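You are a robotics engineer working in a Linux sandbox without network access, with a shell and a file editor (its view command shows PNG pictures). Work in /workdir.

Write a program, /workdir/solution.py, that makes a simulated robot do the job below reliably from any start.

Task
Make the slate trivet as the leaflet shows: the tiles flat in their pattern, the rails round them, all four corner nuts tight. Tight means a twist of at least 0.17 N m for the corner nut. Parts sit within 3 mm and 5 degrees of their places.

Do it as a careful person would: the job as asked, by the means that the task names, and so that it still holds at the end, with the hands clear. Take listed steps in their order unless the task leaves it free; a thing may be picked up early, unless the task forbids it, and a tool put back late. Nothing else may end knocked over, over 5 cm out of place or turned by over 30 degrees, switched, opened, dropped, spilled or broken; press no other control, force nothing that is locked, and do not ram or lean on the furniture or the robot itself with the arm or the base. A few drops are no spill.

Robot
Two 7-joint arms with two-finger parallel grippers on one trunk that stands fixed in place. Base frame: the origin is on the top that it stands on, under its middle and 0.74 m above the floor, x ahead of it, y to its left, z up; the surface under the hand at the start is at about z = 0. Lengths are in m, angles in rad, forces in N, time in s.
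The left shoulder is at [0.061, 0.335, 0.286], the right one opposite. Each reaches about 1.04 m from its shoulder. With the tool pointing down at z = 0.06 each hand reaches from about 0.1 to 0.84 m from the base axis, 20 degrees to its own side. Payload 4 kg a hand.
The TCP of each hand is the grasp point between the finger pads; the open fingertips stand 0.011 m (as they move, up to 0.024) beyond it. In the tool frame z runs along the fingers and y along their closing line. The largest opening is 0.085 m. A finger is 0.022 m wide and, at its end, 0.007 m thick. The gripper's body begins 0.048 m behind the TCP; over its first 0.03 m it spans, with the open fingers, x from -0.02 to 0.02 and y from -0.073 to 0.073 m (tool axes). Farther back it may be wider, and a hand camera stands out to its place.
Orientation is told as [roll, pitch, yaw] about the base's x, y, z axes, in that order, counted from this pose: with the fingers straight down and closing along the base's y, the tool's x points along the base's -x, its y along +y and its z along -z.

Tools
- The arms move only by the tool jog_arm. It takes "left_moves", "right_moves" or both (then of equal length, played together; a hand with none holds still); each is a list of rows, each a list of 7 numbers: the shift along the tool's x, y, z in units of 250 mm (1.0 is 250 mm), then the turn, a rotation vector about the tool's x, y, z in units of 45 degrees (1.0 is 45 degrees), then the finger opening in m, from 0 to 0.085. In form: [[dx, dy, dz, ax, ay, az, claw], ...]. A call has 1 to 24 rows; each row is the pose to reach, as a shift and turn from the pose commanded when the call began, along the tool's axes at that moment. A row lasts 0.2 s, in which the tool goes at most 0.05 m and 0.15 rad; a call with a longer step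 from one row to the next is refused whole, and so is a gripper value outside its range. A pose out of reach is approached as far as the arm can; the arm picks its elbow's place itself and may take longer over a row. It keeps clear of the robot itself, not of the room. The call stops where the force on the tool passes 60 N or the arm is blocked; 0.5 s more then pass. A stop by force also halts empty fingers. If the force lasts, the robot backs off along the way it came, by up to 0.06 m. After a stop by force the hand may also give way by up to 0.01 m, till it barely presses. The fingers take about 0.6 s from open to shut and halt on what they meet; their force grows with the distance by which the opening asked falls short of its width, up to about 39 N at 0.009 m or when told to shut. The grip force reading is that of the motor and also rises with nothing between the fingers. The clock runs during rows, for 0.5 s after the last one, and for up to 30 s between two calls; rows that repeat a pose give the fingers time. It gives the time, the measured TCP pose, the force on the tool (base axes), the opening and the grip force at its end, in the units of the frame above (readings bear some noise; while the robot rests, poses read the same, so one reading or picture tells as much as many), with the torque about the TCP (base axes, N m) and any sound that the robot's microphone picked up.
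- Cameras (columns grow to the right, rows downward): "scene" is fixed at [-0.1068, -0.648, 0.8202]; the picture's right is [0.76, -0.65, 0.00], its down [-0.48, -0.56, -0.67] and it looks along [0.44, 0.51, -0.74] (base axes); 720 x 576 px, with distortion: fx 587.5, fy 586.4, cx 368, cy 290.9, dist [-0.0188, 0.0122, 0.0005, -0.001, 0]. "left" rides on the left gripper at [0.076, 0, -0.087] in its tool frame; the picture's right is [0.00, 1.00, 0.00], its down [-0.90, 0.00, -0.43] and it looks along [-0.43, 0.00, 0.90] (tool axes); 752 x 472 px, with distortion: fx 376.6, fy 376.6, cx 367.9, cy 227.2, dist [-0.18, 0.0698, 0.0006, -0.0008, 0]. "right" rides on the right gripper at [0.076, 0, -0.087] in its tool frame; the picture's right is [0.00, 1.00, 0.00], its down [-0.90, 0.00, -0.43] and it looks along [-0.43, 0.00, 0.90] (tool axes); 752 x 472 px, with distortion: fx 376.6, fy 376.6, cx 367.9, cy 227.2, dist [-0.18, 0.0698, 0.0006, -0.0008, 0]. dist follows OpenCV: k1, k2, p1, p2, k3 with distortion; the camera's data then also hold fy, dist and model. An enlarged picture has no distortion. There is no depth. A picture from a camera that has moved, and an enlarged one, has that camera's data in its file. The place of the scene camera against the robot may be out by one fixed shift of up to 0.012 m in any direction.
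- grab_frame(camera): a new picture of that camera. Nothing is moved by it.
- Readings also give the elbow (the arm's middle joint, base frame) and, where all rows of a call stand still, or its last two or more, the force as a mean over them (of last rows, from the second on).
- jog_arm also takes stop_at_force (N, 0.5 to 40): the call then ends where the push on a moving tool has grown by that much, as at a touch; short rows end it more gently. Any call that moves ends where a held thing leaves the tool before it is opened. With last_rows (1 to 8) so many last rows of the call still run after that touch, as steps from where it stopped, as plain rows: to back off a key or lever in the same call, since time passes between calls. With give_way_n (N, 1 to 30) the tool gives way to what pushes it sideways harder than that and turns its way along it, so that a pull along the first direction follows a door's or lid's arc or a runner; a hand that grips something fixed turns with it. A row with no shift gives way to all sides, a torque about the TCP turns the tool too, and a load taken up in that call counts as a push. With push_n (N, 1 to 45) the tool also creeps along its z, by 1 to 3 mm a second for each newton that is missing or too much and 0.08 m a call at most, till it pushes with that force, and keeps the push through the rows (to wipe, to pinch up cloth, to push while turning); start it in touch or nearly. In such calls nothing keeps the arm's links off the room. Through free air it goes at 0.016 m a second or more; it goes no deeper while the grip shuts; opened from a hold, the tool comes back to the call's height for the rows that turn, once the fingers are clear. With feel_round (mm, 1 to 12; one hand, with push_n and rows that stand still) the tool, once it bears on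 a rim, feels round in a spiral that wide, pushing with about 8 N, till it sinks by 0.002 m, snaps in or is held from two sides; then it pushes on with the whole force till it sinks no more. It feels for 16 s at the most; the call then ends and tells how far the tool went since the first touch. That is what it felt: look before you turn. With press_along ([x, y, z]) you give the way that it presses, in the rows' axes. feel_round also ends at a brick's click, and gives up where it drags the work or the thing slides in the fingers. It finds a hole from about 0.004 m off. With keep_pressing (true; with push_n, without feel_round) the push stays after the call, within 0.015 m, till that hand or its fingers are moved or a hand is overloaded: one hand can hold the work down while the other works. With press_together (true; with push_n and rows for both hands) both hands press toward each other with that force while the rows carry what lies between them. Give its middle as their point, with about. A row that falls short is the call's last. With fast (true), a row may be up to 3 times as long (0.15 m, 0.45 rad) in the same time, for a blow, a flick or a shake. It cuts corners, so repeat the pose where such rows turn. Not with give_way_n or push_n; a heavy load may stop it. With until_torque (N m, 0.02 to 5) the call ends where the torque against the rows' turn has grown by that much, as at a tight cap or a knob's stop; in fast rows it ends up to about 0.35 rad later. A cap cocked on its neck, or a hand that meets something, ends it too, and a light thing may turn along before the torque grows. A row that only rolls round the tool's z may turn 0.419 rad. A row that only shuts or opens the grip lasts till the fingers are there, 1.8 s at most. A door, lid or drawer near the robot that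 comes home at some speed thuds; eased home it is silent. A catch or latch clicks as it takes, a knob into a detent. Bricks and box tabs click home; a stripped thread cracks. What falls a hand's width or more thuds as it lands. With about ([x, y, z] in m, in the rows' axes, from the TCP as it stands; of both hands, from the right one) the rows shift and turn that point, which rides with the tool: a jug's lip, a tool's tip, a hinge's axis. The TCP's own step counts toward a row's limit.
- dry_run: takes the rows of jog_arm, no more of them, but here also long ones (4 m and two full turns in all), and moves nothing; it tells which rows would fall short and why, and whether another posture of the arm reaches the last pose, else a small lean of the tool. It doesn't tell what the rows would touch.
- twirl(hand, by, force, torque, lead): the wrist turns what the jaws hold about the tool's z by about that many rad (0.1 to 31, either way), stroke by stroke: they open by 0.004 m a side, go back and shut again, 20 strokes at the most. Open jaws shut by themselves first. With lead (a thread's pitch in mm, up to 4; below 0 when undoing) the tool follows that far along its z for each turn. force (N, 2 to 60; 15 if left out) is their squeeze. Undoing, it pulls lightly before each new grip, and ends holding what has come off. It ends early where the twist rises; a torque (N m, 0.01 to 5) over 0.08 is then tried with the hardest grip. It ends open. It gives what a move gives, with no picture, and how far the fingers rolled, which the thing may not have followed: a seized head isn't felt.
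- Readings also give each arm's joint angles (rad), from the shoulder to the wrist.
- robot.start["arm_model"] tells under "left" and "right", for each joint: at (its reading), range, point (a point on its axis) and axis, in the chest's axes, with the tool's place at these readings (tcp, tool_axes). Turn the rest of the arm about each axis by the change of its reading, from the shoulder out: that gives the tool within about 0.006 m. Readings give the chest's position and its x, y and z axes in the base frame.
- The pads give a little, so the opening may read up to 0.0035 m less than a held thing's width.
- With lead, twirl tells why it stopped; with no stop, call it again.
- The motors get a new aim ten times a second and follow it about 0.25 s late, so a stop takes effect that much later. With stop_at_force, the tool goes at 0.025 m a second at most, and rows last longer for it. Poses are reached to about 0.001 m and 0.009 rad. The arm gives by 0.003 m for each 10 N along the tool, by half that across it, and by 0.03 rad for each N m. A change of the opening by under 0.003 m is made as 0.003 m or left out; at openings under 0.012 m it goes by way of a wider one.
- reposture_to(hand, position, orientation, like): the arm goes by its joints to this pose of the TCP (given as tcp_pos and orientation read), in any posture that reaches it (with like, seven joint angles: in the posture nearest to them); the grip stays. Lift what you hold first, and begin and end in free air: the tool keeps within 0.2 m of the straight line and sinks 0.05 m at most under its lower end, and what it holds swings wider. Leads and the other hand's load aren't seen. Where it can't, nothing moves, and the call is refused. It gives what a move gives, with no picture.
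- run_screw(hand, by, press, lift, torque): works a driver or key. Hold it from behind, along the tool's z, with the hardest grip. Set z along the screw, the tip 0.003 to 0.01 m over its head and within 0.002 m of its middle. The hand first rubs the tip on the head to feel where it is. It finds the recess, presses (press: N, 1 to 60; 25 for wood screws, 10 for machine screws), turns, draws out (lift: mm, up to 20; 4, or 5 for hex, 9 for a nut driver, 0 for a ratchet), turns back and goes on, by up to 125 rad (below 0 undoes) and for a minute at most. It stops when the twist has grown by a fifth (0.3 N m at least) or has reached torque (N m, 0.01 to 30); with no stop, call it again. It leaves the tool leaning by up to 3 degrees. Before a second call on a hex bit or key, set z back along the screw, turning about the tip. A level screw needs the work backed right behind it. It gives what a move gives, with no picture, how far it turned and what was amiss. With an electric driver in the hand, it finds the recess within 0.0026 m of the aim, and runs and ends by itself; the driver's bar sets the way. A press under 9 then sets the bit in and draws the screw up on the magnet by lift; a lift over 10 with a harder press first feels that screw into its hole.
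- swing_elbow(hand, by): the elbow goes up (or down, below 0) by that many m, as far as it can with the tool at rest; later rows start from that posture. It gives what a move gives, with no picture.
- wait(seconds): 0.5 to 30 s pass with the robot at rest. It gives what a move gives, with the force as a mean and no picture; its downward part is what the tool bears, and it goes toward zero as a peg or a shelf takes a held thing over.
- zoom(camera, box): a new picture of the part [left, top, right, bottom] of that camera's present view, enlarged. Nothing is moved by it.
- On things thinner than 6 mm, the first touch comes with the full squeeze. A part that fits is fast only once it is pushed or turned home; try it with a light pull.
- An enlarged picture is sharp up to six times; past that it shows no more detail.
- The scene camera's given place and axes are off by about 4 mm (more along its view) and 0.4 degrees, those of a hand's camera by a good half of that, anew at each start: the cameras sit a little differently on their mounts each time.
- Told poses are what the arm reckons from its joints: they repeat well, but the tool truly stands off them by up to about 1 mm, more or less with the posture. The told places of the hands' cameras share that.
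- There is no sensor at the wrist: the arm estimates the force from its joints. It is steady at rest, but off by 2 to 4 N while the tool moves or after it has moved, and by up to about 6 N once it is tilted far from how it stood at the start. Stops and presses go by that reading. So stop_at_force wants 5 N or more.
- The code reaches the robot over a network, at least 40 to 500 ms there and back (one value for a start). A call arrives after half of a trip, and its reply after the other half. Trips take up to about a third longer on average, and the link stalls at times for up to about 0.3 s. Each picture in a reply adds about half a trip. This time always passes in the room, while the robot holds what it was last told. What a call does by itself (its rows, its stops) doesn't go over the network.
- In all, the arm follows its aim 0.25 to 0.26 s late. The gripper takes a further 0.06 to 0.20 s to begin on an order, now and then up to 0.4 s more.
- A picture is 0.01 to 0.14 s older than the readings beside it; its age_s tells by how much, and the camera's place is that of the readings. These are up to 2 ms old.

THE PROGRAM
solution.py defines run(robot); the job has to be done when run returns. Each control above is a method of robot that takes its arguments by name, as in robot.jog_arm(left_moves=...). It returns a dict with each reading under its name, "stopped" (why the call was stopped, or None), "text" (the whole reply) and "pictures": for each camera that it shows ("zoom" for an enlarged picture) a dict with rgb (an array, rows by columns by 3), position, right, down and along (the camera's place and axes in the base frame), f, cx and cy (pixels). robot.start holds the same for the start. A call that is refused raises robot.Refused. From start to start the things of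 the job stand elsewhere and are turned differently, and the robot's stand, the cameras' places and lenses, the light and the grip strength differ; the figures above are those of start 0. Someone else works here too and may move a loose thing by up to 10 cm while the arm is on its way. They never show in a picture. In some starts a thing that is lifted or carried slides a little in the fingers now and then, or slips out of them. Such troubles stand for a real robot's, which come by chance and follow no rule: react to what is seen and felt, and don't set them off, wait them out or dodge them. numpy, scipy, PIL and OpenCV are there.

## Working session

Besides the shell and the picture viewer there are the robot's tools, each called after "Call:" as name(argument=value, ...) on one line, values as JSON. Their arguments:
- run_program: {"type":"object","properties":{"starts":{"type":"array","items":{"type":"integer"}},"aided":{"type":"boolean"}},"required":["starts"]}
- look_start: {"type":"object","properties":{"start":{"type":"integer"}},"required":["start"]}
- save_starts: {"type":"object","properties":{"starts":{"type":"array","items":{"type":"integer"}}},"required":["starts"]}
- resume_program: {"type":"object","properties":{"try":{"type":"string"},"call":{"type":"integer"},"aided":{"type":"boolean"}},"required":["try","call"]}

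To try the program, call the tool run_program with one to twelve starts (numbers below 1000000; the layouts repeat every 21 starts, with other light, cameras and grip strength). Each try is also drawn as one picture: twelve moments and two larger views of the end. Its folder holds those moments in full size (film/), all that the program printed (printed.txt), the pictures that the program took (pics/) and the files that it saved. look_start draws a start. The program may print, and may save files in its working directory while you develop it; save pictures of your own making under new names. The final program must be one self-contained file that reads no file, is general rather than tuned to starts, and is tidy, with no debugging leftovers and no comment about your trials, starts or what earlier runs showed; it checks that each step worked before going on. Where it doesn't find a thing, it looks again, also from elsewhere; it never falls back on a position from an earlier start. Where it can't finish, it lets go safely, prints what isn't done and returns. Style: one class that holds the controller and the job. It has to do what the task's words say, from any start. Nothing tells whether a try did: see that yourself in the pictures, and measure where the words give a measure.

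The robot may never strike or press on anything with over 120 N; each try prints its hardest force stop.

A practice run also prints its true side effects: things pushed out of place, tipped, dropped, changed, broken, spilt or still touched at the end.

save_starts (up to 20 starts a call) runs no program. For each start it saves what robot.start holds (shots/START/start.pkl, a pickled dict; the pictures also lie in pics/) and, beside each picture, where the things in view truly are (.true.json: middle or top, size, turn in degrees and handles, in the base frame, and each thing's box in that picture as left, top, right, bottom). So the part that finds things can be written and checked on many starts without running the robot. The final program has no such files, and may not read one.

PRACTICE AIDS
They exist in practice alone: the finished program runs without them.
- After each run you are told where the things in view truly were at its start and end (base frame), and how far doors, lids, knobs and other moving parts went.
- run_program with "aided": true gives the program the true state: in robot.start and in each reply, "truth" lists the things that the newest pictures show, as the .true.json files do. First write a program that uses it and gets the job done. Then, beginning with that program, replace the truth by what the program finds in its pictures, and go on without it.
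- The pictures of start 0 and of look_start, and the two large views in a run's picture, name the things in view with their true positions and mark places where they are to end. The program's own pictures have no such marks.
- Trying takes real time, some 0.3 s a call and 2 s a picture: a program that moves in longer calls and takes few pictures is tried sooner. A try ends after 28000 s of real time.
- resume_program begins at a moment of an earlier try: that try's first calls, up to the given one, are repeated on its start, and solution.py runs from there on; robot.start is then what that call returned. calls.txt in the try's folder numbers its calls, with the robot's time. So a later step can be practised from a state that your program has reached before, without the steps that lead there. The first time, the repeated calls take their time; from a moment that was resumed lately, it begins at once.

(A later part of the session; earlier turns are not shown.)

```bash
cd /workdir; sed -n 800,1200p src/e_job.py
```

```text
        try:
            arm, _, lookout = self.plan_touch(part, np.zeros(3))
        except RuntimeError:
            self.dismiss(part)
            raise
        self.travel(arm, part.frame @ lookout, DRAG_OPENING)
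        return self.find_near(arm, part)

    def shove(self, arm, path, goal):
        """Go along a level path against a light load, and make up for what the arm yields."""
        self.play(arm, path)
        for _ in range(2):
            missing = shortfall(self.tool(arm), goal)[:2]
            if np.hypot(*missing) > 0.0006:
                self.move(arm, pose(*missing) @ arm.aim)

    def feel_top(self, arm, touch, force):
        """Come down on a part with the fingertips: how much higher its top is than that pose expects."""
        self.travel(arm, raised(touch, 0.01), DRAG_OPENING)
        return self.tool(arm)[2, 3] - touch[2, 3] if self.lower(arm, touch[2, 3] - 0.008 - force / 3000, force) else -np.inf

    def rub(self, arm, depth, shifts):
        """Press the fingertips on what they touch, move them by each of these shifts in turn, and lift them."""
        path = [pose(*shift) @ raised(arm.aim, -depth) for shift in np.repeat([np.zeros(3), *shifts], 2, 0)]
        self.play(arm, path + [raised(path[-1], depth + 0.01)])

    def press_home(self, part, seat):
        """Feel whether a rail has gone all the way down its studs; if not, press on its middle and rock it."""
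        home = levelled(part.frame, BOARD_HEIGHT)
        arm, touch, lookout = self.plan_touch(loose_part(part.name, home), np.zeros(3), [(0, 0)])
        along, outward = 0.0025 * home[:3, 0], 0.002 * unit(self.board[:3, :3] @ seat.frame[:3, 3])
        height = self.feel_top(arm, home @ touch, 12)
        for depth in (0.006, 0.009, 0.012, 0.012):
            if height > 0.0015:
                self.rub(arm, depth, [along, -along, outward])
                height = self.feel_top(arm, home @ touch, 12)
        if part.name == "long rail":
            # The short rails need the room that the play on the studs gives.
            self.rub(arm, 0.003, [outward])
        stuck = height > 0.0015
        part.frame, part.pressed = self.board @ levelled(inverse(self.board) @ part.frame, height if stuck else 0), True
        seat.failures += stuck
        self.play(arm, [raised(arm.aim, 0.02)] + self.line(raised(arm.aim, 0.02), part.frame @ lookout))
        self.find_near(arm, part)

    def drag(self, part, shift):
        """Slide a part by pressing the fingertips on its top."""
        arm, touch, lookout = self.plan_touch(part, shift)
        part.slides += 1
        height = self.feel_top(arm, part.frame @ touch, 6)
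        if abs(height) > 0.004:
            self.lift(arm, 0.04)
            if height < 0:
                self.dismiss(part)
            self.find_near(arm, part)
            raise RuntimeError(f"the top of the {part.name} isn't felt where it should be")
        start = raised(arm.aim, -PRESS_DEPTH)
        self.shove(arm, [start] + self.line(start, pose(*shift) @ start, 0.008), pose(*shift) @ self.tool(arm))
        before, part.frame = part.frame, pose(*shift) @ part.frame
        above = raised(arm.aim, 0.025)
        self.play(arm, [above] + self.line(above, part.frame @ lookout))
        self.find_near(arm, part, [pose(*share * shift) @ before for share in (0.75, 0.5, 0.25, 0)])

    def push_home(self, part, seat):
        """Push an end tile in by its outer side, with both fingers, so that it comes to lie square."""
        outward = self.board @ pose(yaw=np.pi * (seat.frame[0, 3] < 0))
        corners = carry(inverse(outward) @ part.frame, END.body.corners)
        x, y = np.abs(seat.frame[0, 3]), seat.frame[1, 3] * np.sign(seat.frame[0, 3])
        first = pose(corners[:, 0].max() + FINGER_HALF + 0.004, corners[:, 1].mean(), 0.004)
        last = pose(x + END_HALF_X + FINGER_HALF - 0.0003 * min(part.slides + 1, 4), y + 0.0007 * (y > 0), 0.004)
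        tips = TOOL_DOWN @ pose(z=-tip_length(PUSH_OPENING))
        options = np.array([[outward @ place @ tips for place in (first @ turn, last @ turn, pose(x, y, 0.06) @ turn @ pose(0.035))]
                            for turn in (pose(), pose(yaw=np.pi))]).swapaxes(0, 1)
        arm, index = self.easiest(self.arms, options, PUSH_OPENING)
        start, goal, lookout = options[:, index]
        part.slides += 1
        self.travel(arm, raised(start, RAIL_HEIGHT + 0.002), PUSH_OPENING)
        if self.lower(arm, start[2, 3]) and self.tool(arm)[2, 3] > start[2, 3] + 0.003:
            raise RuntimeError(f"the fingers met something on the way down beside the {part.name}")
        self.shove(arm, self.line(arm.aim, goal, 0.005), goal)
        before, part.frame = part.frame, nearest_turn(part.name, self.board @ seat.frame, part.frame)
        clear = pose(*0.004 * outward[:2, 0]) @ arm.aim
        self.play(arm, [clear, raised(clear, 0.03)] + self.line(raised(clear, 0.03), lookout))
        self.find_near(arm, part, [before])

    def misplacement(self, part, seat):
        """The shifts and turns, in board axes, that a part lacks to its seat."""
        return shortfall(nearest_turn(part.name, inverse(self.board) @ part.frame, seat.frame), seat.frame)

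    def needs_squaring(self, part, seat):
        """Whether an end tile has to be pushed home, which can be done till the short rail is laid."""
        if KINDS[part.name] is not END_KIND or self.laid_at_end(seat, "short rail") or part.slides > 4:
            return False
        jut = np.abs(carry(inverse(self.board) @ part.frame, END.body.corners)[:, 0]).max() - FIELD_X
        return not part.slides or jut > 0.00015 * part.slides - 0.0006 or abs(self.misplacement(part, seat)[5]) > 0.04

    def accept(self, part, seat, within):
        """Count a part as laid if it is this near to its seat; tells whether it is."""
        missing, local = self.misplacement(part, seat), nearest_turn(part.name, inverse(self.board) @ part.frame, seat.frame)
        if np.hypot(*missing[:2]) > within or abs(missing[5]) > 0.06 or self.needs_squaring(part, seat):
            return False
        seat.laid, seat.done = levelled(local, seat.frame[2, 3]), part.name != "nut"
        self.inspected, self.detours = False, 0
        self.forget(part)
        return True

    def bring_to_seat(self, part, seat):
        """Count a part as laid, or slide or press it toward its seat; tells whether any of that could be done."""
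        missing, tile = self.misplacement(part, seat), part.name.endswith("tile")
        distance, height = np.hypot(*missing[:2]), -missing[2]
        if part.name.endswith("rail") and not part.pressed and distance < 0.004 and height < 0.01:
            self.press_home(part, seat)
            return True
        if (height > (0.004 if tile else 0.0015 + THREAD_LENGTH * (part.name == "nut")) or askew(part.frame)
                or abs(missing[5]) > (0.1 if KINDS[part.name] is END_KIND else 0.06)):
            return False
        if self.accept(part, seat, min(0.0009 + 0.0003 * part.slides, 0.0019) if tile else 0.0025):
            self.say(f"{part.name} laid, {1000 * distance:.1f} mm and {np.degrees(abs(missing[5])):.1f} degrees off")
            return True
        shift = (self.board[:3, :3] @ missing[:3]) * (1, 1, 0)
        course = body(part.name, raised(self.board @ seat.frame, 0.002))
        if not tile or part.slides > 7 or distance > 0.07:
            return False
        if distance > 0.004 and not free_ways(course, self.clutter(part), -0.85 * shift[None])[0]:
            return False
        if self.needs_squaring(part, seat) and abs(missing[1]) < 0.002 + 0.3 * abs(missing[0]):
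            self.push_home(part, seat)
        else:
            self.drag(part, shift)
        return True

    def inspect(self):
        """Look at the whole assembly from above; tiles that don't seem to be on their seats have to be seen to again."""
        view = self.look(self.overlook(0.14))
        self.locate_board(view)
        for seat in self.laid_parts():
            if seat.name.endswith("tile") and seat.rounds < 3:
                part = self.reopen(seat)
                part.slides = 3
                if not (self.spot(view, part) and self.accept(part, seat, 0.0022)):
                    self.say(f"the {seat.name} needs a closer look")
                    seat.rounds, part.distance = seat.rounds + 1, np.inf
        self.inspected = True

    def stroke_range(self, seat):
        """The arm, and the rolls between which it can turn a nut without coming near anything."""
        options, middle = [], (self.board @ seat.frame)[:3, 3] + (0, 0, NUT_COLLAR + tip_length(KINDS["nut"].width))
        for arm in self.arms:
            stations = np.tile(stations_of(arm, pose(*middle) @ TOOL_DOWN), (27, 1))
            stations[:, ROLL] = np.linspace(-2.6, 2.6, 27)
            tools = tools_at(arm, stations)
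            costs = self.effort(arm, np.stack([tools, raised(tools, 0.04)]), 0.036).max(0)
            for low, high in itertools.combinations(range(27), 2):
                if 4 <= high - low <= 20:
                    cost = costs[low:high + 1].max() + 150 / (high - low) + 5 * (arm is not self.active)
                    options.append((cost, arm, stations[high], 0.2 * (high - low)))
        cost, arm, station, span = min(options, key=lambda option: option[0])
        if not np.isfinite(cost):
            raise RuntimeError("no hand can turn this nut")
        return arm, station, span

    def nut_height(self, arm, seat):
        """Look at a nut on its stud: where the stud is, and how far the nut stands above the rail."""
        view = self.look(arm)
        self.locate_board(view, [body("nut", raised(self.board @ seat.frame, rise)) for rise in (0, THREAD_LENGTH)])
        results = [fit(view, NUT, raised(self.board @ seat.frame, rise), (0.0003, 0.0003, 0.002, 0, 0, 0)) for rise in (0, 0.003, 0.006)]
        best = max(results, key=lambda result: result.share)
        if best.share < 0.5:
            seat.laid, self.lost = None, Item(name="nut", frame=self.board @ seat.frame)
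            raise RuntimeError("the nut isn't on its stud")
        return best.frame[:3, 3], (inverse(self.board @ seat.frame) @ best.frame)[2, 3]

    def stroke(self, arm, start, span):
        """The turns along a stroke from a station, and the balls that the arm then covers: its elbow swings along."""
        turns = np.linspace(0, span, 21)
        path = [tools_at(arm, start) @ pose(yaw=turn) for turn in turns]
        return turns, arm_balls(arm, follow(arm, self.read(arm, "joint angles"), path), self.cover(arm))

    def twirl(self, arm, start, span, torque):
        """Turn a nut by one stroke from a station; tells how far that could go and whether the twist rose to this torque."""
        self.play(arm, tools_at(arm, np.vstack([leg(arm, self.station(arm), start), start])))
        turns, balls = self.stroke(arm, start, span)
        by = turns[np.logical_and.accumulate(self.clearance(balls, self.balls(self.other(arm))) > -0.004)].max(initial=0)
        if by < 0.6:
            arm.mishaps.append(start)
            raise RuntimeError(f"the {arm.hand} arm has no room to turn the nut")
        stopped = self.call("twirl", hand=arm.hand, by=float(by), torque=torque, force=40, lead=1000 * THREAD_PITCH)["stopped"]
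        self.reckon(arm)
        if self.read(arm, "opening") < KINDS["nut"].width:
            raise RuntimeError("the fingers lost the nut")
        return by, "torque asked" in str(stopped)

    def tighten(self, seat):
        """Run a nut down its stud, then tighten it by torque."""
        arm, start, span = self.stroke_range(seat)
        tool = tools_at(arm, start)
        self.travel(arm, raised(tool, 0.04), KINDS["nut"].width + 0.011)
        self.make_way(self.other(arm), self.stroke(arm, start, span)[1].reshape(-1, 4))
        tool[:2, 3] = self.nut_height(arm, seat)[0][:2]
        self.settle(arm, raised(tool, 0.02), 0.0005, [(0, 0, 0.02)])
        if self.lower(arm, tool[2, 3]) and self.tool(arm)[2, 3] > tool[2, 3] + 0.003:
            raise RuntimeError("the fingers met something on the way down to the nut")
        start, left, felt = stations_of(arm, tool), 1.5 * THREAD_LENGTH / THREAD_PITCH * TURN, False
        while left > 0 and not felt:
            by, snug = self.twirl(arm, start, span, SNUG_TORQUE)
            left -= by
            # A weak grip slips before the firm torque is reached; the snug one then confirms that the nut stands.
            felt = snug and any(self.twirl(arm, start, 0.8, torque)[1] for torque in (FIRM_TORQUE, SNUG_TORQUE))
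        self.lift(arm, 0.04)
        height = self.nut_height(arm, seat)[1]
        seat.rounds += 1
        seat.done = (felt or seat.rounds > 1) and height < THREAD_LENGTH / 2
        if not seat.done:
            raise RuntimeError(f"the nut isn't tight yet ({1000 * height:.1f} mm above the rail)")
        self.say("nut tight" if felt else "nut as tight as the hardest grip gets it")

    # ------------------------------------------------------------ the job

    def advance(self):
        """Do the next thing that the leaflet asks for."""
        seats = next(filter(None, ([seat for seat in step if not seat.done] for step in self.steps)), [])
        name = seats[0].name if seats else None
        if self.board_in_doubt:
            return self.find_board_again()
        for arm in self.arms:
            if arm.load:
                return self.deliver(arm, arm.load.name == name)
        if self.lost:
            lost, self.lost = self.lost, None
            return self.survey([lost.name], self.odds_round(lost.frame, 0.15), 4, 0.2)
        for seat in seats:
            if seat.laid is not None:
                return self.tighten(seat)
        parts = list(filter(self.on_board, self.known(name)))
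        if (name in ("short rail", None) or any(seat.failures > 1 for seat in seats)) and not parts and not self.inspected:
            return self.inspect()
        for part in parts:
            if part.distance == np.inf:
                return self.look_closely(part)
        for part, seat in sorted(itertools.product(parts, seats), key=lambda pair: np.hypot(*self.misplacement(*pair)[:2])):
            if self.bring_to_seat(part, seat):
                return None
        if not self.known(name):
            self.odds **= 0.7
            self.survey([name], self.odds, 10)
            if not self.known(name):
                raise RuntimeError(f"no {name} can be found")
        parts = parts or self.known(name)
        plan, limit = self.plan_pick(parts, seats), 45 + 10 * self.detours
        if not plan or plan.cost > limit or plan.part.reaches > 3:
            self.detours += 1
            plan = min(filter(None, [plan, self.plan_pick(parts, seats, True)]), key=lambda plan: plan.cost, default=None)
        if plan and plan.part.reaches < 4 and plan.cost < limit:
            return self.pick(plan)
        part = plan.part if plan else parts[self.dice.integers(len(parts))]
        part.reaches, part.pressed = 0, False
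        return self.look_closely(part) and self.drag(part, self.better_place(part, seats))

    def progress(self):
        """How many parts are done, and one more once all of them have been inspected."""
        done = [seat.done for seat in self.seats]
        return sum(done) + (all(done) and self.inspected)

    def take_stock(self):
        """After a mishap: lift the hands clear, and open those that hold nothing."""
        self.call("wait", seconds=0.5)
        for arm in self.arms:
            if not arm.load and self.read(arm, "grip_force") > 5:
                self.set_claw(arm, self.read(arm, "opening") + 0.008)
            rise = TRAVEL_HEIGHT - lowest(self.balls(arm))
            if rise > 0.005:
                self.lift(arm, rise)
            self.straighten(arm, 0.55 if arm.load else 0.35)

    def persist(self, action, finished=lambda: True, most_mishaps=12):
        """Repeat an action till it has got somewhere, taking stock after each mishap."""
        mishaps, shaken = 0, False
        for _ in range(60):
            try:
                if shaken:
                    shaken = False
                    self.take_stock()
                action()
                if finished():
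                    return
            except (RuntimeError, self.robot.Refused) as mishap:
                self.say(mishap)
                mishaps, shaken = mishaps + 1, True
                if mishaps > most_mishaps:
                    break
        raise RuntimeError("too much has gone wrong with this step")

    def prepare(self):
        """Calibrate the cameras, make sure of the leaflet's place and find the parts."""
        views = {}

        def next_camera():
            if self.board_in_doubt:
                self.find_board_again()
            arm = next(arm for arm in self.arms if arm.hand not in views)
            views[arm.hand] = self.calibrate(arm)

        self.persist(next_camera, lambda: len(views) == len(self.arms))
        leaflet, support = fit_together(sum(views.values(), []), PAGE, self.leaflet, (0.005, 0.002, 0.004, 0.008, 0.02, 0.01),
                                        PAGE_MOUNTING)
        self.leaflet = leaflet if support > 40 else self.leaflet
        self.furniture = furniture(self.leaflet, self.wall, self.shoulders)
        self.odds = self.odds_round(self.board, 0.55)
        self.persist(lambda: self.survey(list(KINDS), self.odds, 8))

    def finish(self):
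        """Leave the hands empty and clear of the work."""
        self.take_stock()
        for arm in self.arms:
            if arm.load:
                self.deliver(arm, False)
            if lowest(self.balls(arm)) < 0.12:
                self.lift(arm, 0.07)

    def work(self):
        try:
            self.find_room()
            self.prepare()
            while (reached := self.progress()) <= len(self.seats):
                self.persist(self.advance, lambda: self.progress() > reached)
        except (RuntimeError, self.robot.Refused) as reason:
            self.say(f"giving up: {reason}")
        try:
            self.finish()
        except (RuntimeError, self.robot.Refused) as reason:
            self.say(f"the hands could not be cleared: {reason}")
        undone = [seat.name for seat in self.seats if not seat.done]
        self.say(f"not done: {', '.join(undone)}" if undone else "the trivet is finished")


def run(robot):
    TrivetMaker(robot).work()
```

```bash
cd /workdir; cat src/b_vision.py; cat src/c_find.py
```

```text
# ---------------------------------------------------------------- pictures

# Tones are the logs of brightness, of red over blue and of red over green.
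TONE_MIX = np.array([[1 / 3, 1, 1], [1 / 3, 0, -1], [1 / 3, -1, 0]], np.float32)
STEP = 0.5


def make_camera(picture):
    """The camera of a picture, with a mask for what is hidden from it."""
    frame = pose(*picture["position"])
    frame[:3, :3] = Rotation.from_matrix(np.transpose([picture["right"], picture["down"], picture["along"]])).as_matrix()
    return Item(frame=frame, blocked=np.zeros(np.shape(picture["rgb"])[:2], np.uint8),
                focal=np.array([picture["f"], picture.get("fy", picture["f"])], float),
                centre=np.array([picture["cx"], picture["cy"]], float),
                dist=np.array(picture.get("dist", np.zeros(5)), float))


def make_view(picture):
    """A picture with its camera."""
    rgb = np.asarray(picture["rgb"], np.float32) + 12
    return Item(**vars(make_camera(picture)), light=rgb ** 1.8, tones=np.log(rgb) @ TONE_MIX)


def project(view, points):
    """Pixels of points given in the base frame; what is behind the camera lands far outside."""
    local = (points - view.frame[:3, 3]) @ view.frame[:3, :3]
    depth = np.maximum(local[..., 2], 1e-3)
    x, y = np.clip(local[..., 0] / depth, -4, 4), np.clip(local[..., 1] / depth, -4, 4)
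    k1, k2, p1, p2, k3 = view.dist
    rr = x * x + y * y
    held = np.minimum(rr, 2.2)
    radial = 1 + held * (k1 + held * (k2 + held * k3))
    bent = np.stack([x * radial + 2 * p1 * x * y + p2 * (rr + 2 * x * x),
                     y * radial + p1 * (rr + 2 * y * y) + 2 * p2 * x * y], -1)
    return np.where(local[..., 2:] > 1e-3, bent * view.focal + view.centre, -1e4)


def in_sight(view, pixels, border=4):
    height, width = view.blocked.shape
    x, y = pixels[..., 0], pixels[..., 1]
    inside = (x >= border) & (x < width - border) & (y >= border) & (y < height - border)
    return inside & (view.blocked[np.clip(y, 0, height - 1).astype(int), np.clip(x, 0, width - 1).astype(int)] == 0)


def sample(image, pixels):
    grid = pixels.reshape(pixels.shape[0], -1, 2).astype(np.float32)
    values = cv2.remap(image, grid, None, cv2.INTER_LINEAR, borderMode=cv2.BORDER_REPLICATE)
    return values.reshape(*pixels.shape[:-1], *image.shape[2:])


def block_out(view, corners, grow=0):
    """Mark the convex hull of these points as hidden."""
    ahead = (corners - view.frame[:3, 3]) @ view.frame[:3, 2] > 0.01
    if ahead.sum() >= 3:
        hull = cv2.convexHull(project(view, corners[ahead]).round().astype(np.int32))
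        cv2.fillConvexPoly(view.blocked, hull, 1)
        if grow:
            cv2.polylines(view.blocked, [hull], True, 1, 2 * grow)


def block_fingers(view, tool, opening):
    grow = int(round(view.focal[0] / 110))
    for solid in finger_solids(tool, opening):
        block_out(view, solid.corners, grow)
    side, tip = opening / 2, tip_length(opening)
    inner = [(0.014, side + 0.002, tip - 0.04), (0.014, side + 0.014, tip - 0.04), (0.019, 0.006, -0.075), (0.019, 0.025, -0.075)]
    outer = [(0.014, side + 0.01, tip - 0.047), (0.014, side + 0.031, tip - 0.046), (0.014, 0.025, -0.075), (0.014, 0.066, -0.075)]
    palm = [(0.0375, y, z) for y in (0, 0.015) for z in (-0.0646, -0.075)]
    for link, sign in itertools.product((inner, outer, palm), (1, -1)):
        block_out(view, carry(tool, [(face * x, sign * y, z) for x, y, z in link for face in (1, -1)]), grow)


def block_balls(view, balls):
    """Mark what these balls (x, y, z, radius) hide."""
    for *centre, radius in balls:
        away = centre - view.frame[:3, 3]
        if np.linalg.norm(away) > 1.2 * radius:
            across = unit(np.cross(away, view.frame[:3, 1]))
            ring = circle(0, 0, radius / np.sqrt(1 - radius ** 2 / (away @ away)), 12)
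            block_out(view, centre + ring @ np.array([across, unit(np.cross(away, across))]))


def visible_edges(view, model, frame, blockers):
    """The pieces of a model's edges that the camera sees, which of them form its outline, and what share of it."""
    eye, edges = carry(inverse(frame), view.frame[:3, 3]), model.edges
    sight = unit(eye - edges[:, :3])
    first, second = (sight * edges[:, 7:10]).sum(1), (sight * edges[:, 10:13]).sum(1)
    outline = ((first > 0) != (second > 0)) | ((edges[:, 13] != EDGE) & (first > 0.12))
    keep = np.abs((sight * edges[:, 3:6]).sum(1)) < 0.9
    for solid in model.solids:
        keep &= ~hides(solid, edges[:, :3], eye, -2 * BEVEL)
    facing = max(1, (keep & outline).sum())
    # Beside a neighbour a top edge is all that shows of the outline; a taller neighbour's shadow may lie over it.
    for solid in blockers:
        beside, above = (outside(solid, carry(frame, edges[:, :3] + 0.004 * edges[:, 10:13] + rise * UP)) < 0
                         for rise in (-0.002, 0.002))
        outline |= beside & (edges[:, 9] > 0.99) & (first > 0.12)
        keep &= ~(beside & above)
    keep &= outline | (np.minimum(first, second) > 0.12)
    for sign in (-1, 1):
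        ends = carry(frame, edges[:, :3] + sign * edges[:, 3:6] * edges[:, 6:7])
        keep &= in_sight(view, project(view, ends))
        for solid in blockers:
            keep &= ~hides(solid, ends + 0.0015 * UP, view.frame[:3, 3], 0.0004)
    return edges[keep], outline[keep], min(1.0, (keep & outline).sum() / facing)


def edge_pixels(view, edges, frame):
    """Nine pixels along each piece of edge, and its normal in the picture, which points away from the model's middle."""
    spread = np.linspace(-1, 1, 9)[None, :, None]
    pixels = project(view, carry(frame, edges[:, None, :3] + spread * (edges[:, 3:6] * edges[:, 6:7])[:, None]))
    normals = unit(pixels[:, -1] - pixels[:, 0])[:, ::-1] * (-1, 1)
    inward = ((pixels[:, 4] - project(view, frame[:3, 3])) * normals).sum(1, keepdims=True) < 0
    return pixels, np.where(inward, -normals, normals)


def edge_responses(view, edges, pixels, normals, reach):
    """The contrast found across each piece of edge at each offset."""
    pad, count = 8, int(np.ceil(reach / STEP))
    offsets = np.arange(-count - pad, count + pad + 1) * STEP
    spots = pixels[:, None] + offsets[None, :, None, None] * normals[:, None, None]
    profile = sample(view.light, spots).mean(2)
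    level = ndimage.uniform_filter1d(ndimage.maximum_filter1d(profile, 2 * pad + 1, axis=1), 3, axis=1)
    slopes = ndimage.gaussian_filter1d(profile, 1.5, axis=1, order=1) / level
    steps = 4 * np.linalg.norm(slopes @ TONE_MIX * (1, 1.6, 2.2), axis=2)
    lines = 14 * (ndimage.gaussian_filter1d(profile, 2.0, axis=1, order=2) / level).mean(2)
    response = np.where(edges[:, 13:] == LINE, np.maximum(lines, 0), steps) * in_sight(view, spots[:, :, 4], 1)
    return offsets[pad:-pad], response[:, pad:-pad]


def belonging(view, model, frame, edges, normals, offsets):
    """How far an edge at each offset counts for a plain model: the colour of its top has to run right up to it.

    That tells its own edges from those of shadows and of neighbours.
    """
    inward = edges * np.r_[0.65, 0.65, 0, np.ones(11)] + np.eye(14)[2] * model.top
    own = sample(view.tones, edge_pixels(view, inward, frame)[0]).mean(1, keepdims=True)
    behind = np.r_[offsets[0] + STEP * np.arange(-16, 0), offsets] - 2
    spots = edge_pixels(view, edges, frame)[0][:, None] + behind[None, :, None, None] * normals[:, None, None]
    unlike = (((sample(view.tones, spots).mean(2) - own) / (0.2, 0.12, 0.08)) ** 2).sum(2)
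    alike = np.exp(-0.5 * ndimage.maximum_filter1d(unlike, 17, axis=1)[:, 8:-8])
    return (0.25 + 0.75 * alike) * np.where(edges[:, 9:10] > 0.99, 1.0, 0.6)


def best_match(jacobian, strengths, offsets, slack, finest):
    """The change of pose that lays most edge pieces on found edges, by a search from coarse to fine."""
    dice, index = np.random.default_rng(0), np.arange(len(jacobian))
    changes = np.vstack([np.zeros(6), dice.normal(size=(1500, 6)) * slack])
    width = max(finest, offsets[-1] / 6)
    while True:
        span = int(np.ceil(1.5 * width / STEP))
        dome = -0.4 * (np.arange(-span, span + 1) * STEP / width) ** 2
        near = ndimage.grey_dilation(strengths, structure=dome[None], mode="constant").clip(0)
        near[:, [0, -1]] = 0
        bins = np.clip((changes @ jacobian.T - offsets[0]) / STEP + 0.5, 0, len(offsets) - 1).astype(int)
        score = near[index, bins].sum(1) - 0.15 * ((changes / slack) ** 2).sum(1)
        changes = changes[np.argsort(-score)[:50]]
        if width <= finest:
            return changes[0]
        scaled = jacobian * slack / (0.6 * width)
        spread = np.linalg.cholesky(np.linalg.inv(scaled.T @ scaled / len(scaled) + 4 * np.eye(6)))
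        changes = np.vstack([changes, changes.repeat(30, 0) + dice.normal(size=(1500, 6)) @ spread.T * slack])
        width = max(finest, 0.6 * width)


def fit(view, model, frame, slack, blockers=()):
    """Fit a model to the edges of a picture.

    slack gives, for each shift and turn in the model's own axes, how far the guess may be out.
    The result holds the pose, the share of the outline that was found, and how strongly the edges support it.
    """
    slack, start = np.maximum(np.array(slack, float), 1e-7), frame
    finest = max(0.7, 0.00025 * view.focal[0] / np.linalg.norm(frame[:3, 3] - view.frame[:3, 3]))
    for stage, leeway in enumerate((slack, slack / 4, slack * 0)):
        edges, outline, whole = visible_edges(view, model, frame, blockers)
        if outline.sum() < 4:
            return Item(frame=start, share=0.0, support=0.0, whole=0.0, seen=0)
        pixels, normals = edge_pixels(view, edges, frame)
        nudges = [project(view, carry(frame @ screw(1e-5 * axis), edges[:, :3])) for axis in np.eye(6)]
        jacobian = np.stack([((nudged - pixels[:, 4]) * normals).sum(1) / 1e-5 for nudged in nudges], 1)
        reach = min(70, 2.2 * np.linalg.norm(jacobian * leeway, axis=1).max() + 3 * finest)
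        offsets, response = edge_responses(view, edges, pixels, normals, reach)
        peaks = np.where(response >= ndimage.maximum_filter1d(response, 3), response, 0)
        worth = belonging(view, model, frame, edges, normals, offsets) if model.plain else np.where(outline, 1.0, 0.4)[:, None]
        strengths = worth * peaks ** 2 / (peaks ** 2 + 0.1 ** 2)
        if stage < 2:
            frame = frame @ screw(best_match(jacobian, strengths, offsets, leeway, finest))
    drift, change, index = unscrew(inverse(start) @ frame), np.zeros(6), np.arange(len(edges))
    for _ in range(6):
        nearness = np.exp(-0.5 * ((offsets - (jacobian @ change)[:, None]) / finest) ** 2)
        best = np.clip((strengths * nearness).argmax(1), 1, len(offsets) - 2)
        before, peak, after = (response[index, best + k] for k in (-1, 0, 1))
        found = offsets[best] + STEP * np.clip(0.5 * (before - after) / np.minimum(before - 2 * peak + after, -1e-6), -1, 1)
        miss = (found - jacobian @ change) / finest
        weight = strengths[index, best] / (1 + miss ** 2) ** 2 / finest ** 2
        normal = jacobian.T @ (weight[:, None] * jacobian) + np.diag(1 / slack ** 2)
        change = np.linalg.solve(normal, jacobian.T @ (weight * found) - drift / slack ** 2)
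    # The two edges of a narrow joint between tiles blur into one.
    good = (np.abs(miss) < (2.4 if model.plain else 1.6)) & (peaks[index, best] > 0.06)
    # A long part matches along its sides wherever it slides, so the least supported direction caps the share.
    across = unit(jacobian[:, :2])
    weakest = eigvalsh(*(across[pieces].T @ across[pieces] + 1.5 * np.eye(2) for pieces in (good & outline, outline)))[0]
    return Item(frame=frame @ screw(change), share=min(good[outline].mean(), weakest + 0.3), whole=whole, edges=edges,
                support=weight.sum() * finest ** 2 / outline.sum(), seen=int(outline.sum()), good=good, outline=outline,
                normals=normals, pixels=pixels[:, 4] + normals * found[:, None])


def misses(view, result, frame):
    """By how many millimetres the edges found in a fit miss the model, were it at this pose."""
    points = carry(frame, result.edges[result.good, :3])
    across = ((project(view, points) - result.pixels[result.good]) * result.normals[result.good]).sum(1)
    return 1000 * across * np.linalg.norm(points - view.frame[:3, 3], axis=1) / view.focal[0]
# ---------------------------------------------------------------- finding things

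# Lowest and highest tones of each thing against the bare table.
COLOURS = {name: np.array(ranges).T for name, ranges in {
    "table": [(-0.5, 0.25), (-0.08, 0.1), (-0.05, 0.05)],
    "board": [(-0.65, -0.1), (0.36, 0.68), (0.12, 0.28)],
    "long rail": [(-1.6, -0.3), (0.25, 0.95), (0.22, 0.65)],
    "short rail": [(-1.6, -0.3), (0.25, 0.95), (0.22, 0.65)],
    "orange tile": [(-0.85, -0.25), (0.55, 1.1), (0.29, 0.52)],
    "green tile": [(-1.2, -0.15), (-0.2, 0.05), (-0.35, -0.11)],
    "beige tile": [(-0.6, 0.05), (0.14, 0.31), (0.02, 0.13)],
    "grey tile": [(-0.62, -0.2), (-0.18, -0.045), (-0.05, 0.03)],
    "black tile": [(-2.2, -0.72), (-0.15, 0.08), (-0.05, 0.07)],
    "nut": [(-1.7, 0.5), (0.3, 1.5), (-0.05, 0.38)],
}.items()}


def likeness(name, tones):
    low, high = COLOURS[name]
    return np.clip(np.minimum(tones - low, high - tones) / (0.2, 0.065, 0.05) + 1, 0, 1).min(-1)


def table_tint(view):
    """The tones of the bare table: the least warm of the bright colours in the picture."""
    tones = view.tones[::4, ::4][view.blocked[::4, ::4] == 0]
    tones = tones[tones[:, 0] > np.percentile(tones[:, 0], 95) - 0.4]
    return np.median(tones[np.abs(tones[:, 1] - np.percentile(tones[:, 1], 15)) < 0.08], 0)


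def lighting(tones):
    """How bright the bare table would be where the table or the board shows these tones."""
    return tones[..., 0] + 0.35 * np.clip(tones[..., 1] / 0.5, 0, 1)


def chart(view, z, middle, radius, cell):
    """A picture laid out on the level z as seen from straight above, in tones against the table."""
    steps = np.arange(-radius, radius, cell)
    points = np.dstack(np.meshgrid(middle[0] + steps, middle[1] + steps, [z]))
    pixels = project(view, points)
    seen = in_sight(view, pixels) & (unit(view.frame[:3, 3] - points)[..., 2] > 0.3)
    tones = sample(cv2.GaussianBlur(view.tones, (0, 0), 0.8), pixels) - view.tint.astype(np.float32)
    window = np.ones((2 * int(0.04 / cell) + 1,) * 2, np.uint8)
    light = cv2.dilate(np.where(seen, lighting(tones), -9).astype(np.float32), window)
    light = cv2.erode(np.where(seen, light, 9).astype(np.float32), window)
    bare = (seen & (np.abs(tones[..., 1]) < 0.1) & (tones[..., 0] > light - 0.1)).astype(np.float32)
    size = (int(0.12 / cell),) * 2
    tones[..., 1:] -= cv2.blur(tones[..., 1:] * bare[..., None], size) / (cv2.blur(bare, size)[..., None] + 0.05)
    tones[..., 0] -= np.maximum(light, -1.0)
    return Item(points=points, tones=tones, seen=seen, cell=cell)


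def best_places(plan, evidence, model, period, band, least):
    """Poses, best first, where the evidence fills a model's outline and is lacking round it."""
    size = np.linalg.norm(model.outline, axis=1).max()
    steps = np.arange(-int((size + band) / plan.cell) - 1, int((size + band) / plan.cell) + 2) * plan.cell
    grid, column = np.dstack(np.meshgrid(steps, steps, [0.0])), prism(model.outline, -1, 1)
    yaws = np.linspace(0, period, max(1, int(period * size / (0.7 * band))), endpoint=False)
    best, best_yaw = np.full(evidence.shape, -1.0, np.float32), np.zeros(evidence.shape)
    for yaw in yaws:
        distance = outside(placed(column, pose(yaw=yaw)), grid)
        inner, outer = distance < -0.15 * band, (distance > 0.3 * band) & (distance < 1.2 * band)
        kernel = (inner / inner.sum() - outer / outer.sum()).astype(np.float32)
        score = cv2.filter2D(evidence.astype(np.float32), -1, kernel, borderType=cv2.BORDER_CONSTANT)
        best_yaw[score > best] = yaw
        best = np.maximum(best, score)
    peaks = np.argwhere((best > least) & (best >= ndimage.maximum_filter(best, int(0.025 / plan.cell))))
    peaks = sorted(map(tuple, peaks), key=lambda peak: -best[peak])
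    return [pose(*plan.points[peak][:2], 0, best_yaw[peak]) for peak in peaks[:8]]


def colour_fit(view, name, frame):
    """How well a part's top has its colour, how far that runs on past a side, and how bare its surroundings are."""
    model = KINDS[name].shape
    outline, normals = model.outline, model.body.normals[:-2, :2]
    middles = (outline + np.roll(outline, -1, 0)) / 2

    def tones_at(points, z):
        pixels = project(view, carry(frame, np.c_[points, np.full(len(points), z)]))
        return sample(view.tones, pixels[None])[0] - view.tint, in_sight(view, pixels)

    ring, seen = tones_at(np.vstack([p + d * normals for p in (outline, middles) for d in (0.014, 0.024)]), 0)
    top, shown = tones_at(np.vstack([f * p for p in (outline, middles) for f in (0.45, 0.6, 0.75)]), model.top)
    if seen.sum() < 4 or shown.sum() < 4:
        return 0.0, 1.0, 0.0
    white = np.array([np.percentile(lighting(ring[seen]), 70), 0, 0])
    bare = np.maximum(likeness("table", ring[seen] - white), likeness("board", ring[seen] - white))
    beyond = [tones_at(middles + 0.008 * normals, z) for z in (0, model.top)]
    spill = np.min([likeness(name, tones - white) * visible for tones, visible in beyond], 0)
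    return likeness(name, top[shown] - white).mean(), spill.max(), bare.mean() * (white[0] > -0.9)


def hue_fit(view, name, frame):
    """How much of a part's top has its hue, however bright it is; from close by, colours may look paler."""
    model = KINDS[name].shape
    ring = np.vstack([model.outline, (model.outline + np.roll(model.outline, -1, 0)) / 2])
    points = np.vstack([np.c_[share * ring, np.full(len(ring), model.top)] for share in (0.45, 0.6, 0.75)])
    pixels = project(view, carry(frame, points))
    tones = sample(view.tones, pixels[None])[0][in_sight(view, pixels)] - view.tint
    tones[:, 0] = COLOURS[name][:, 0].mean()
    return max(likeness(name, tones * (1, gain, gain)).mean() for gain in (1, 1.4)) if len(tones) else 0.0


def find_parts(view, names, middle, radius):
    """The parts of these kinds that lie on the table within a square round the middle."""
    plan, found = chart(view, 0.008, middle, radius, 0.002), []
    for name in names:
        kind = KINDS[name]
        size = np.abs(kind.shape.outline).max()
        slack = (max(0.003, 0.08 * size), 0.003, 0.0005, 0, 0, min(0.08, 0.002 / size) if kind.period else 0)
        for guess in best_places(plan, likeness(name, plan.tones) * plan.seen, kind.shape, kind.period, 0.009, 0.42):
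            result = fit(view, kind.shape, guess, slack)
            if result.whole < 0.85:
                continue
            # Bottom edges may be lost in a shadow, and glare may wash out the colour of wood and brass.
            share = max(result.share, result.good[result.edges[:, 9] > 0.99].mean())
            match, spill, bare = colour_fit(view, name, result.frame)
            match = max(match, 0.7 * (result.share > 0.95 and not kind.shape.plain))
            merit = share * result.whole * match * min(1.0, bare / 0.8) * (1 - 0.5 * spill)
            if share > (0.65 if kind.shape.plain else 0.87) and merit > 0.5:
                found.append((merit + 3 * size, loose_part(name, levelled(result.frame, 0))))
    kept = []
    for _, part in sorted(found, key=lambda pair: -pair[0]):
        if not any(overlap(part, other) for other in kept):
            kept.append(part)
    return kept


def stray_places(view, name, level, middle, radius, things):
    """Where on a level the colour of a part shows, though other things (name and solid) should show there."""
    sort, eye = KINDS[name], view.frame[:3, 3]
    plan = chart(view, level + 0.8 * sort.shape.top, middle, radius, 0.002)
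    ground = eye + (plan.points - eye) * eye[2] / (eye[2] - plan.points[0, 0, 2])
    expected = 0.6 * likeness("table", plan.tones)
    for other, solid in things:
        covered = hides(solid, ground.reshape(-1, 3), eye).reshape(expected.shape)
        alike = np.array_equal(COLOURS[other], COLOURS[name])
        expected[covered] = 1 if alike else 0.6 * likeness(other, plan.tones[covered])
    evidence = likeness(name, plan.tones) * (1 - expected) * plan.seen
    return [raised(place, level) for place in best_places(plan, evidence, sort.shape, sort.period, 0.009, 0.25)[:4]]


def apart(part, other):
    return np.linalg.norm(part.frame[:2, 3] - other.frame[:2, 3])


def overlap(part, other):
    """Whether the middle of one of two parts lies within the other."""
    return any(outside(placed(prism(KINDS[a.name].shape.outline, -1, 1), levelled(a.frame)), b.frame[:3, 3]) < 0.003
               for a, b in ((part, other), (other, part)))


def fit_together(views, model, guess, slack, mounting):
    """Fit a thing that stands on the table to several pictures: its place and how many edges bear it out.

    The model's pose is the place times its mounting.
    """
    spread = np.array([0.01, 0.01, 0.05])
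    fits = [(view, fit(view, model, guess @ mounting, slack)) for view in views]
    fits = [(view, result) for view, result in fits if result.share > 0.45]

    def moved(change):
        return guess @ pose(change[0], change[1], 0, change[2])

    def misfit(change):
        rows = [view.trust * misses(view, result, moved(change) @ mounting) for view, result in fits]
        return np.concatenate(rows + [change / spread])

    change = least_squares(misfit, np.zeros(3), x_scale=spread, loss="soft_l1").x
    return moved(change), sum(view.trust * result.share ** 2 * result.seen for view, result in fits)


def find_board(views):
    """The pose of the bare board; None if it isn't seen."""
    plans = [chart(view, BOARD_HEIGHT, (0.35, 0), 0.6, 0.004) for view in views]
    weights = [plan.seen * view.trust for plan, view in zip(plans, views)]
    evidence = sum((2 * likeness("board", plan.tones) - 1) * weight for plan, weight in zip(plans, weights))
    found = [fit_together(views, BOARD, guess, (0.007, 0.007, 0, 0, 0, 0.04), pose(z=BOARD_HEIGHT))
             for guess in best_places(plans[0], evidence / (sum(weights) + 0.05), BOARD, np.pi, 0.014, 0.6)]
    place, support = max(found, key=lambda pair: pair[1], default=(None, 0))
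    return raised(place, BOARD_HEIGHT) if support > 25 else None


def drawing_score(views, stances):
    """For each x, y and yaw of the leaflet, how many drawings on white paper are seen where they should be."""
    cell = [(0, 0), (0.02, 0.01), (-0.02, 0.01), (0.02, -0.01), (-0.02, -0.01),
            (0.058, -0.02), (-0.058, -0.02), (0.058, 0.005), (-0.058, 0.005)]
    right, back, up = carry(PAGE_MOUNTING, [(x + dx, y + dy, 0) for x, y in PAGE_DRAWINGS for dx, dy in cell]).T
    x, y, yaw = stances.T[:, :, None]
    points = np.stack([x + right * np.cos(yaw) - back * np.sin(yaw), y + right * np.sin(yaw) + back * np.cos(yaw),
                       up + 0 * x], -1)
    total = 0
    for view in views:
        pixels = project(view, points).reshape(len(stances), -1, len(cell), 2)
        seen, tones = in_sight(view, pixels), sample(view.tones, pixels) - view.tint
        white = tones[..., 0] - 1.5 * np.abs(tones[..., 1])
        paper = np.where(seen[..., 5:], white[..., 5:], 1).min(2)
        ink = (np.clip((paper[..., None] - white[..., :5]) / 0.25 - 0.4, -0.5, 1) * seen[..., :5]).mean(2)
        total = total + (np.where(paper > -0.9, ink, -0.3) * seen[..., 5:].mean(2) ** 0.5).sum(1)
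    return total


def find_leaflet(views, board):
    """The middle of the leaflet's foot (y toward its back) along a side of the board; None if it isn't seen."""
    dice = np.random.default_rng(0)
    along, back, turn = dice.uniform((-0.25, 0.09, -0.35), (0.25, 0.28, 0.35), (16000, 3)).T
    side = dice.choice([-1, 1], len(along))
    feet = carry(board, np.c_[along, back * side, 0 * along])
    stances = np.c_[feet[:, :2], heading(board) + turn + np.pi * (side < 0)]
    for spread in np.outer((1, 1, 0.5, 0.25), (0.01, 0.01, 0.04)):
        stances = stances[np.argsort(-drawing_score(views, stances))[:100]]
        stances = np.vstack([stances, stances.repeat(20, 0) + dice.normal(size=(2000, 3)) * spread])
    scores = drawing_score(views, stances)
    if scores.max() < 4:
        return None
    x, y, yaw = stances[scores.argmax()]
    return fit_together(views, PAGE, pose(x, y, 0, yaw), (0.007, 0.003, 0.006, 0.008, 0.025, 0.012), PAGE_MOUNTING)[0]


def find_wall(views, leaflet):
    """The foot of the wall behind the leaflet (y into it), where the bright table ends; None if it isn't seen."""
    turns, depths = np.arange(-0.25, 0.25, 0.008), np.arange(0.16, 0.34, 0.004)
    grid = np.dstack(np.meshgrid(np.arange(-0.7, 0.7, 0.008), depths, [0.0]))
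    scores = np.zeros((len(turns), len(depths) - 4))
    for view, (k, turn) in itertools.product(views, enumerate(turns)):
        pixels = project(view, carry(leaflet @ pose(yaw=turn), grid))
        tones, seen = sample(view.tones, pixels) - view.tint, in_sight(view, pixels)
        drop = tones[:-4, :, 0] - np.minimum(tones[3:-1, :, 0], tones[4:, :, 0])
        table = (np.abs(tones[:-4, :, 1]) < 0.15) & (tones[:-4, :, 0] > -1.0)
        scores[k] += (np.clip(drop / 0.25 - 0.6, -0.6, 1) * table * seen[:-4] * seen[4:]).sum(1)
    k, row = np.unravel_index(scores.argmax(), scores.shape)
    return leaflet @ pose(yaw=turns[k]) @ pose(y=depths[row + 2]) if scores.max() > 15 else None
```

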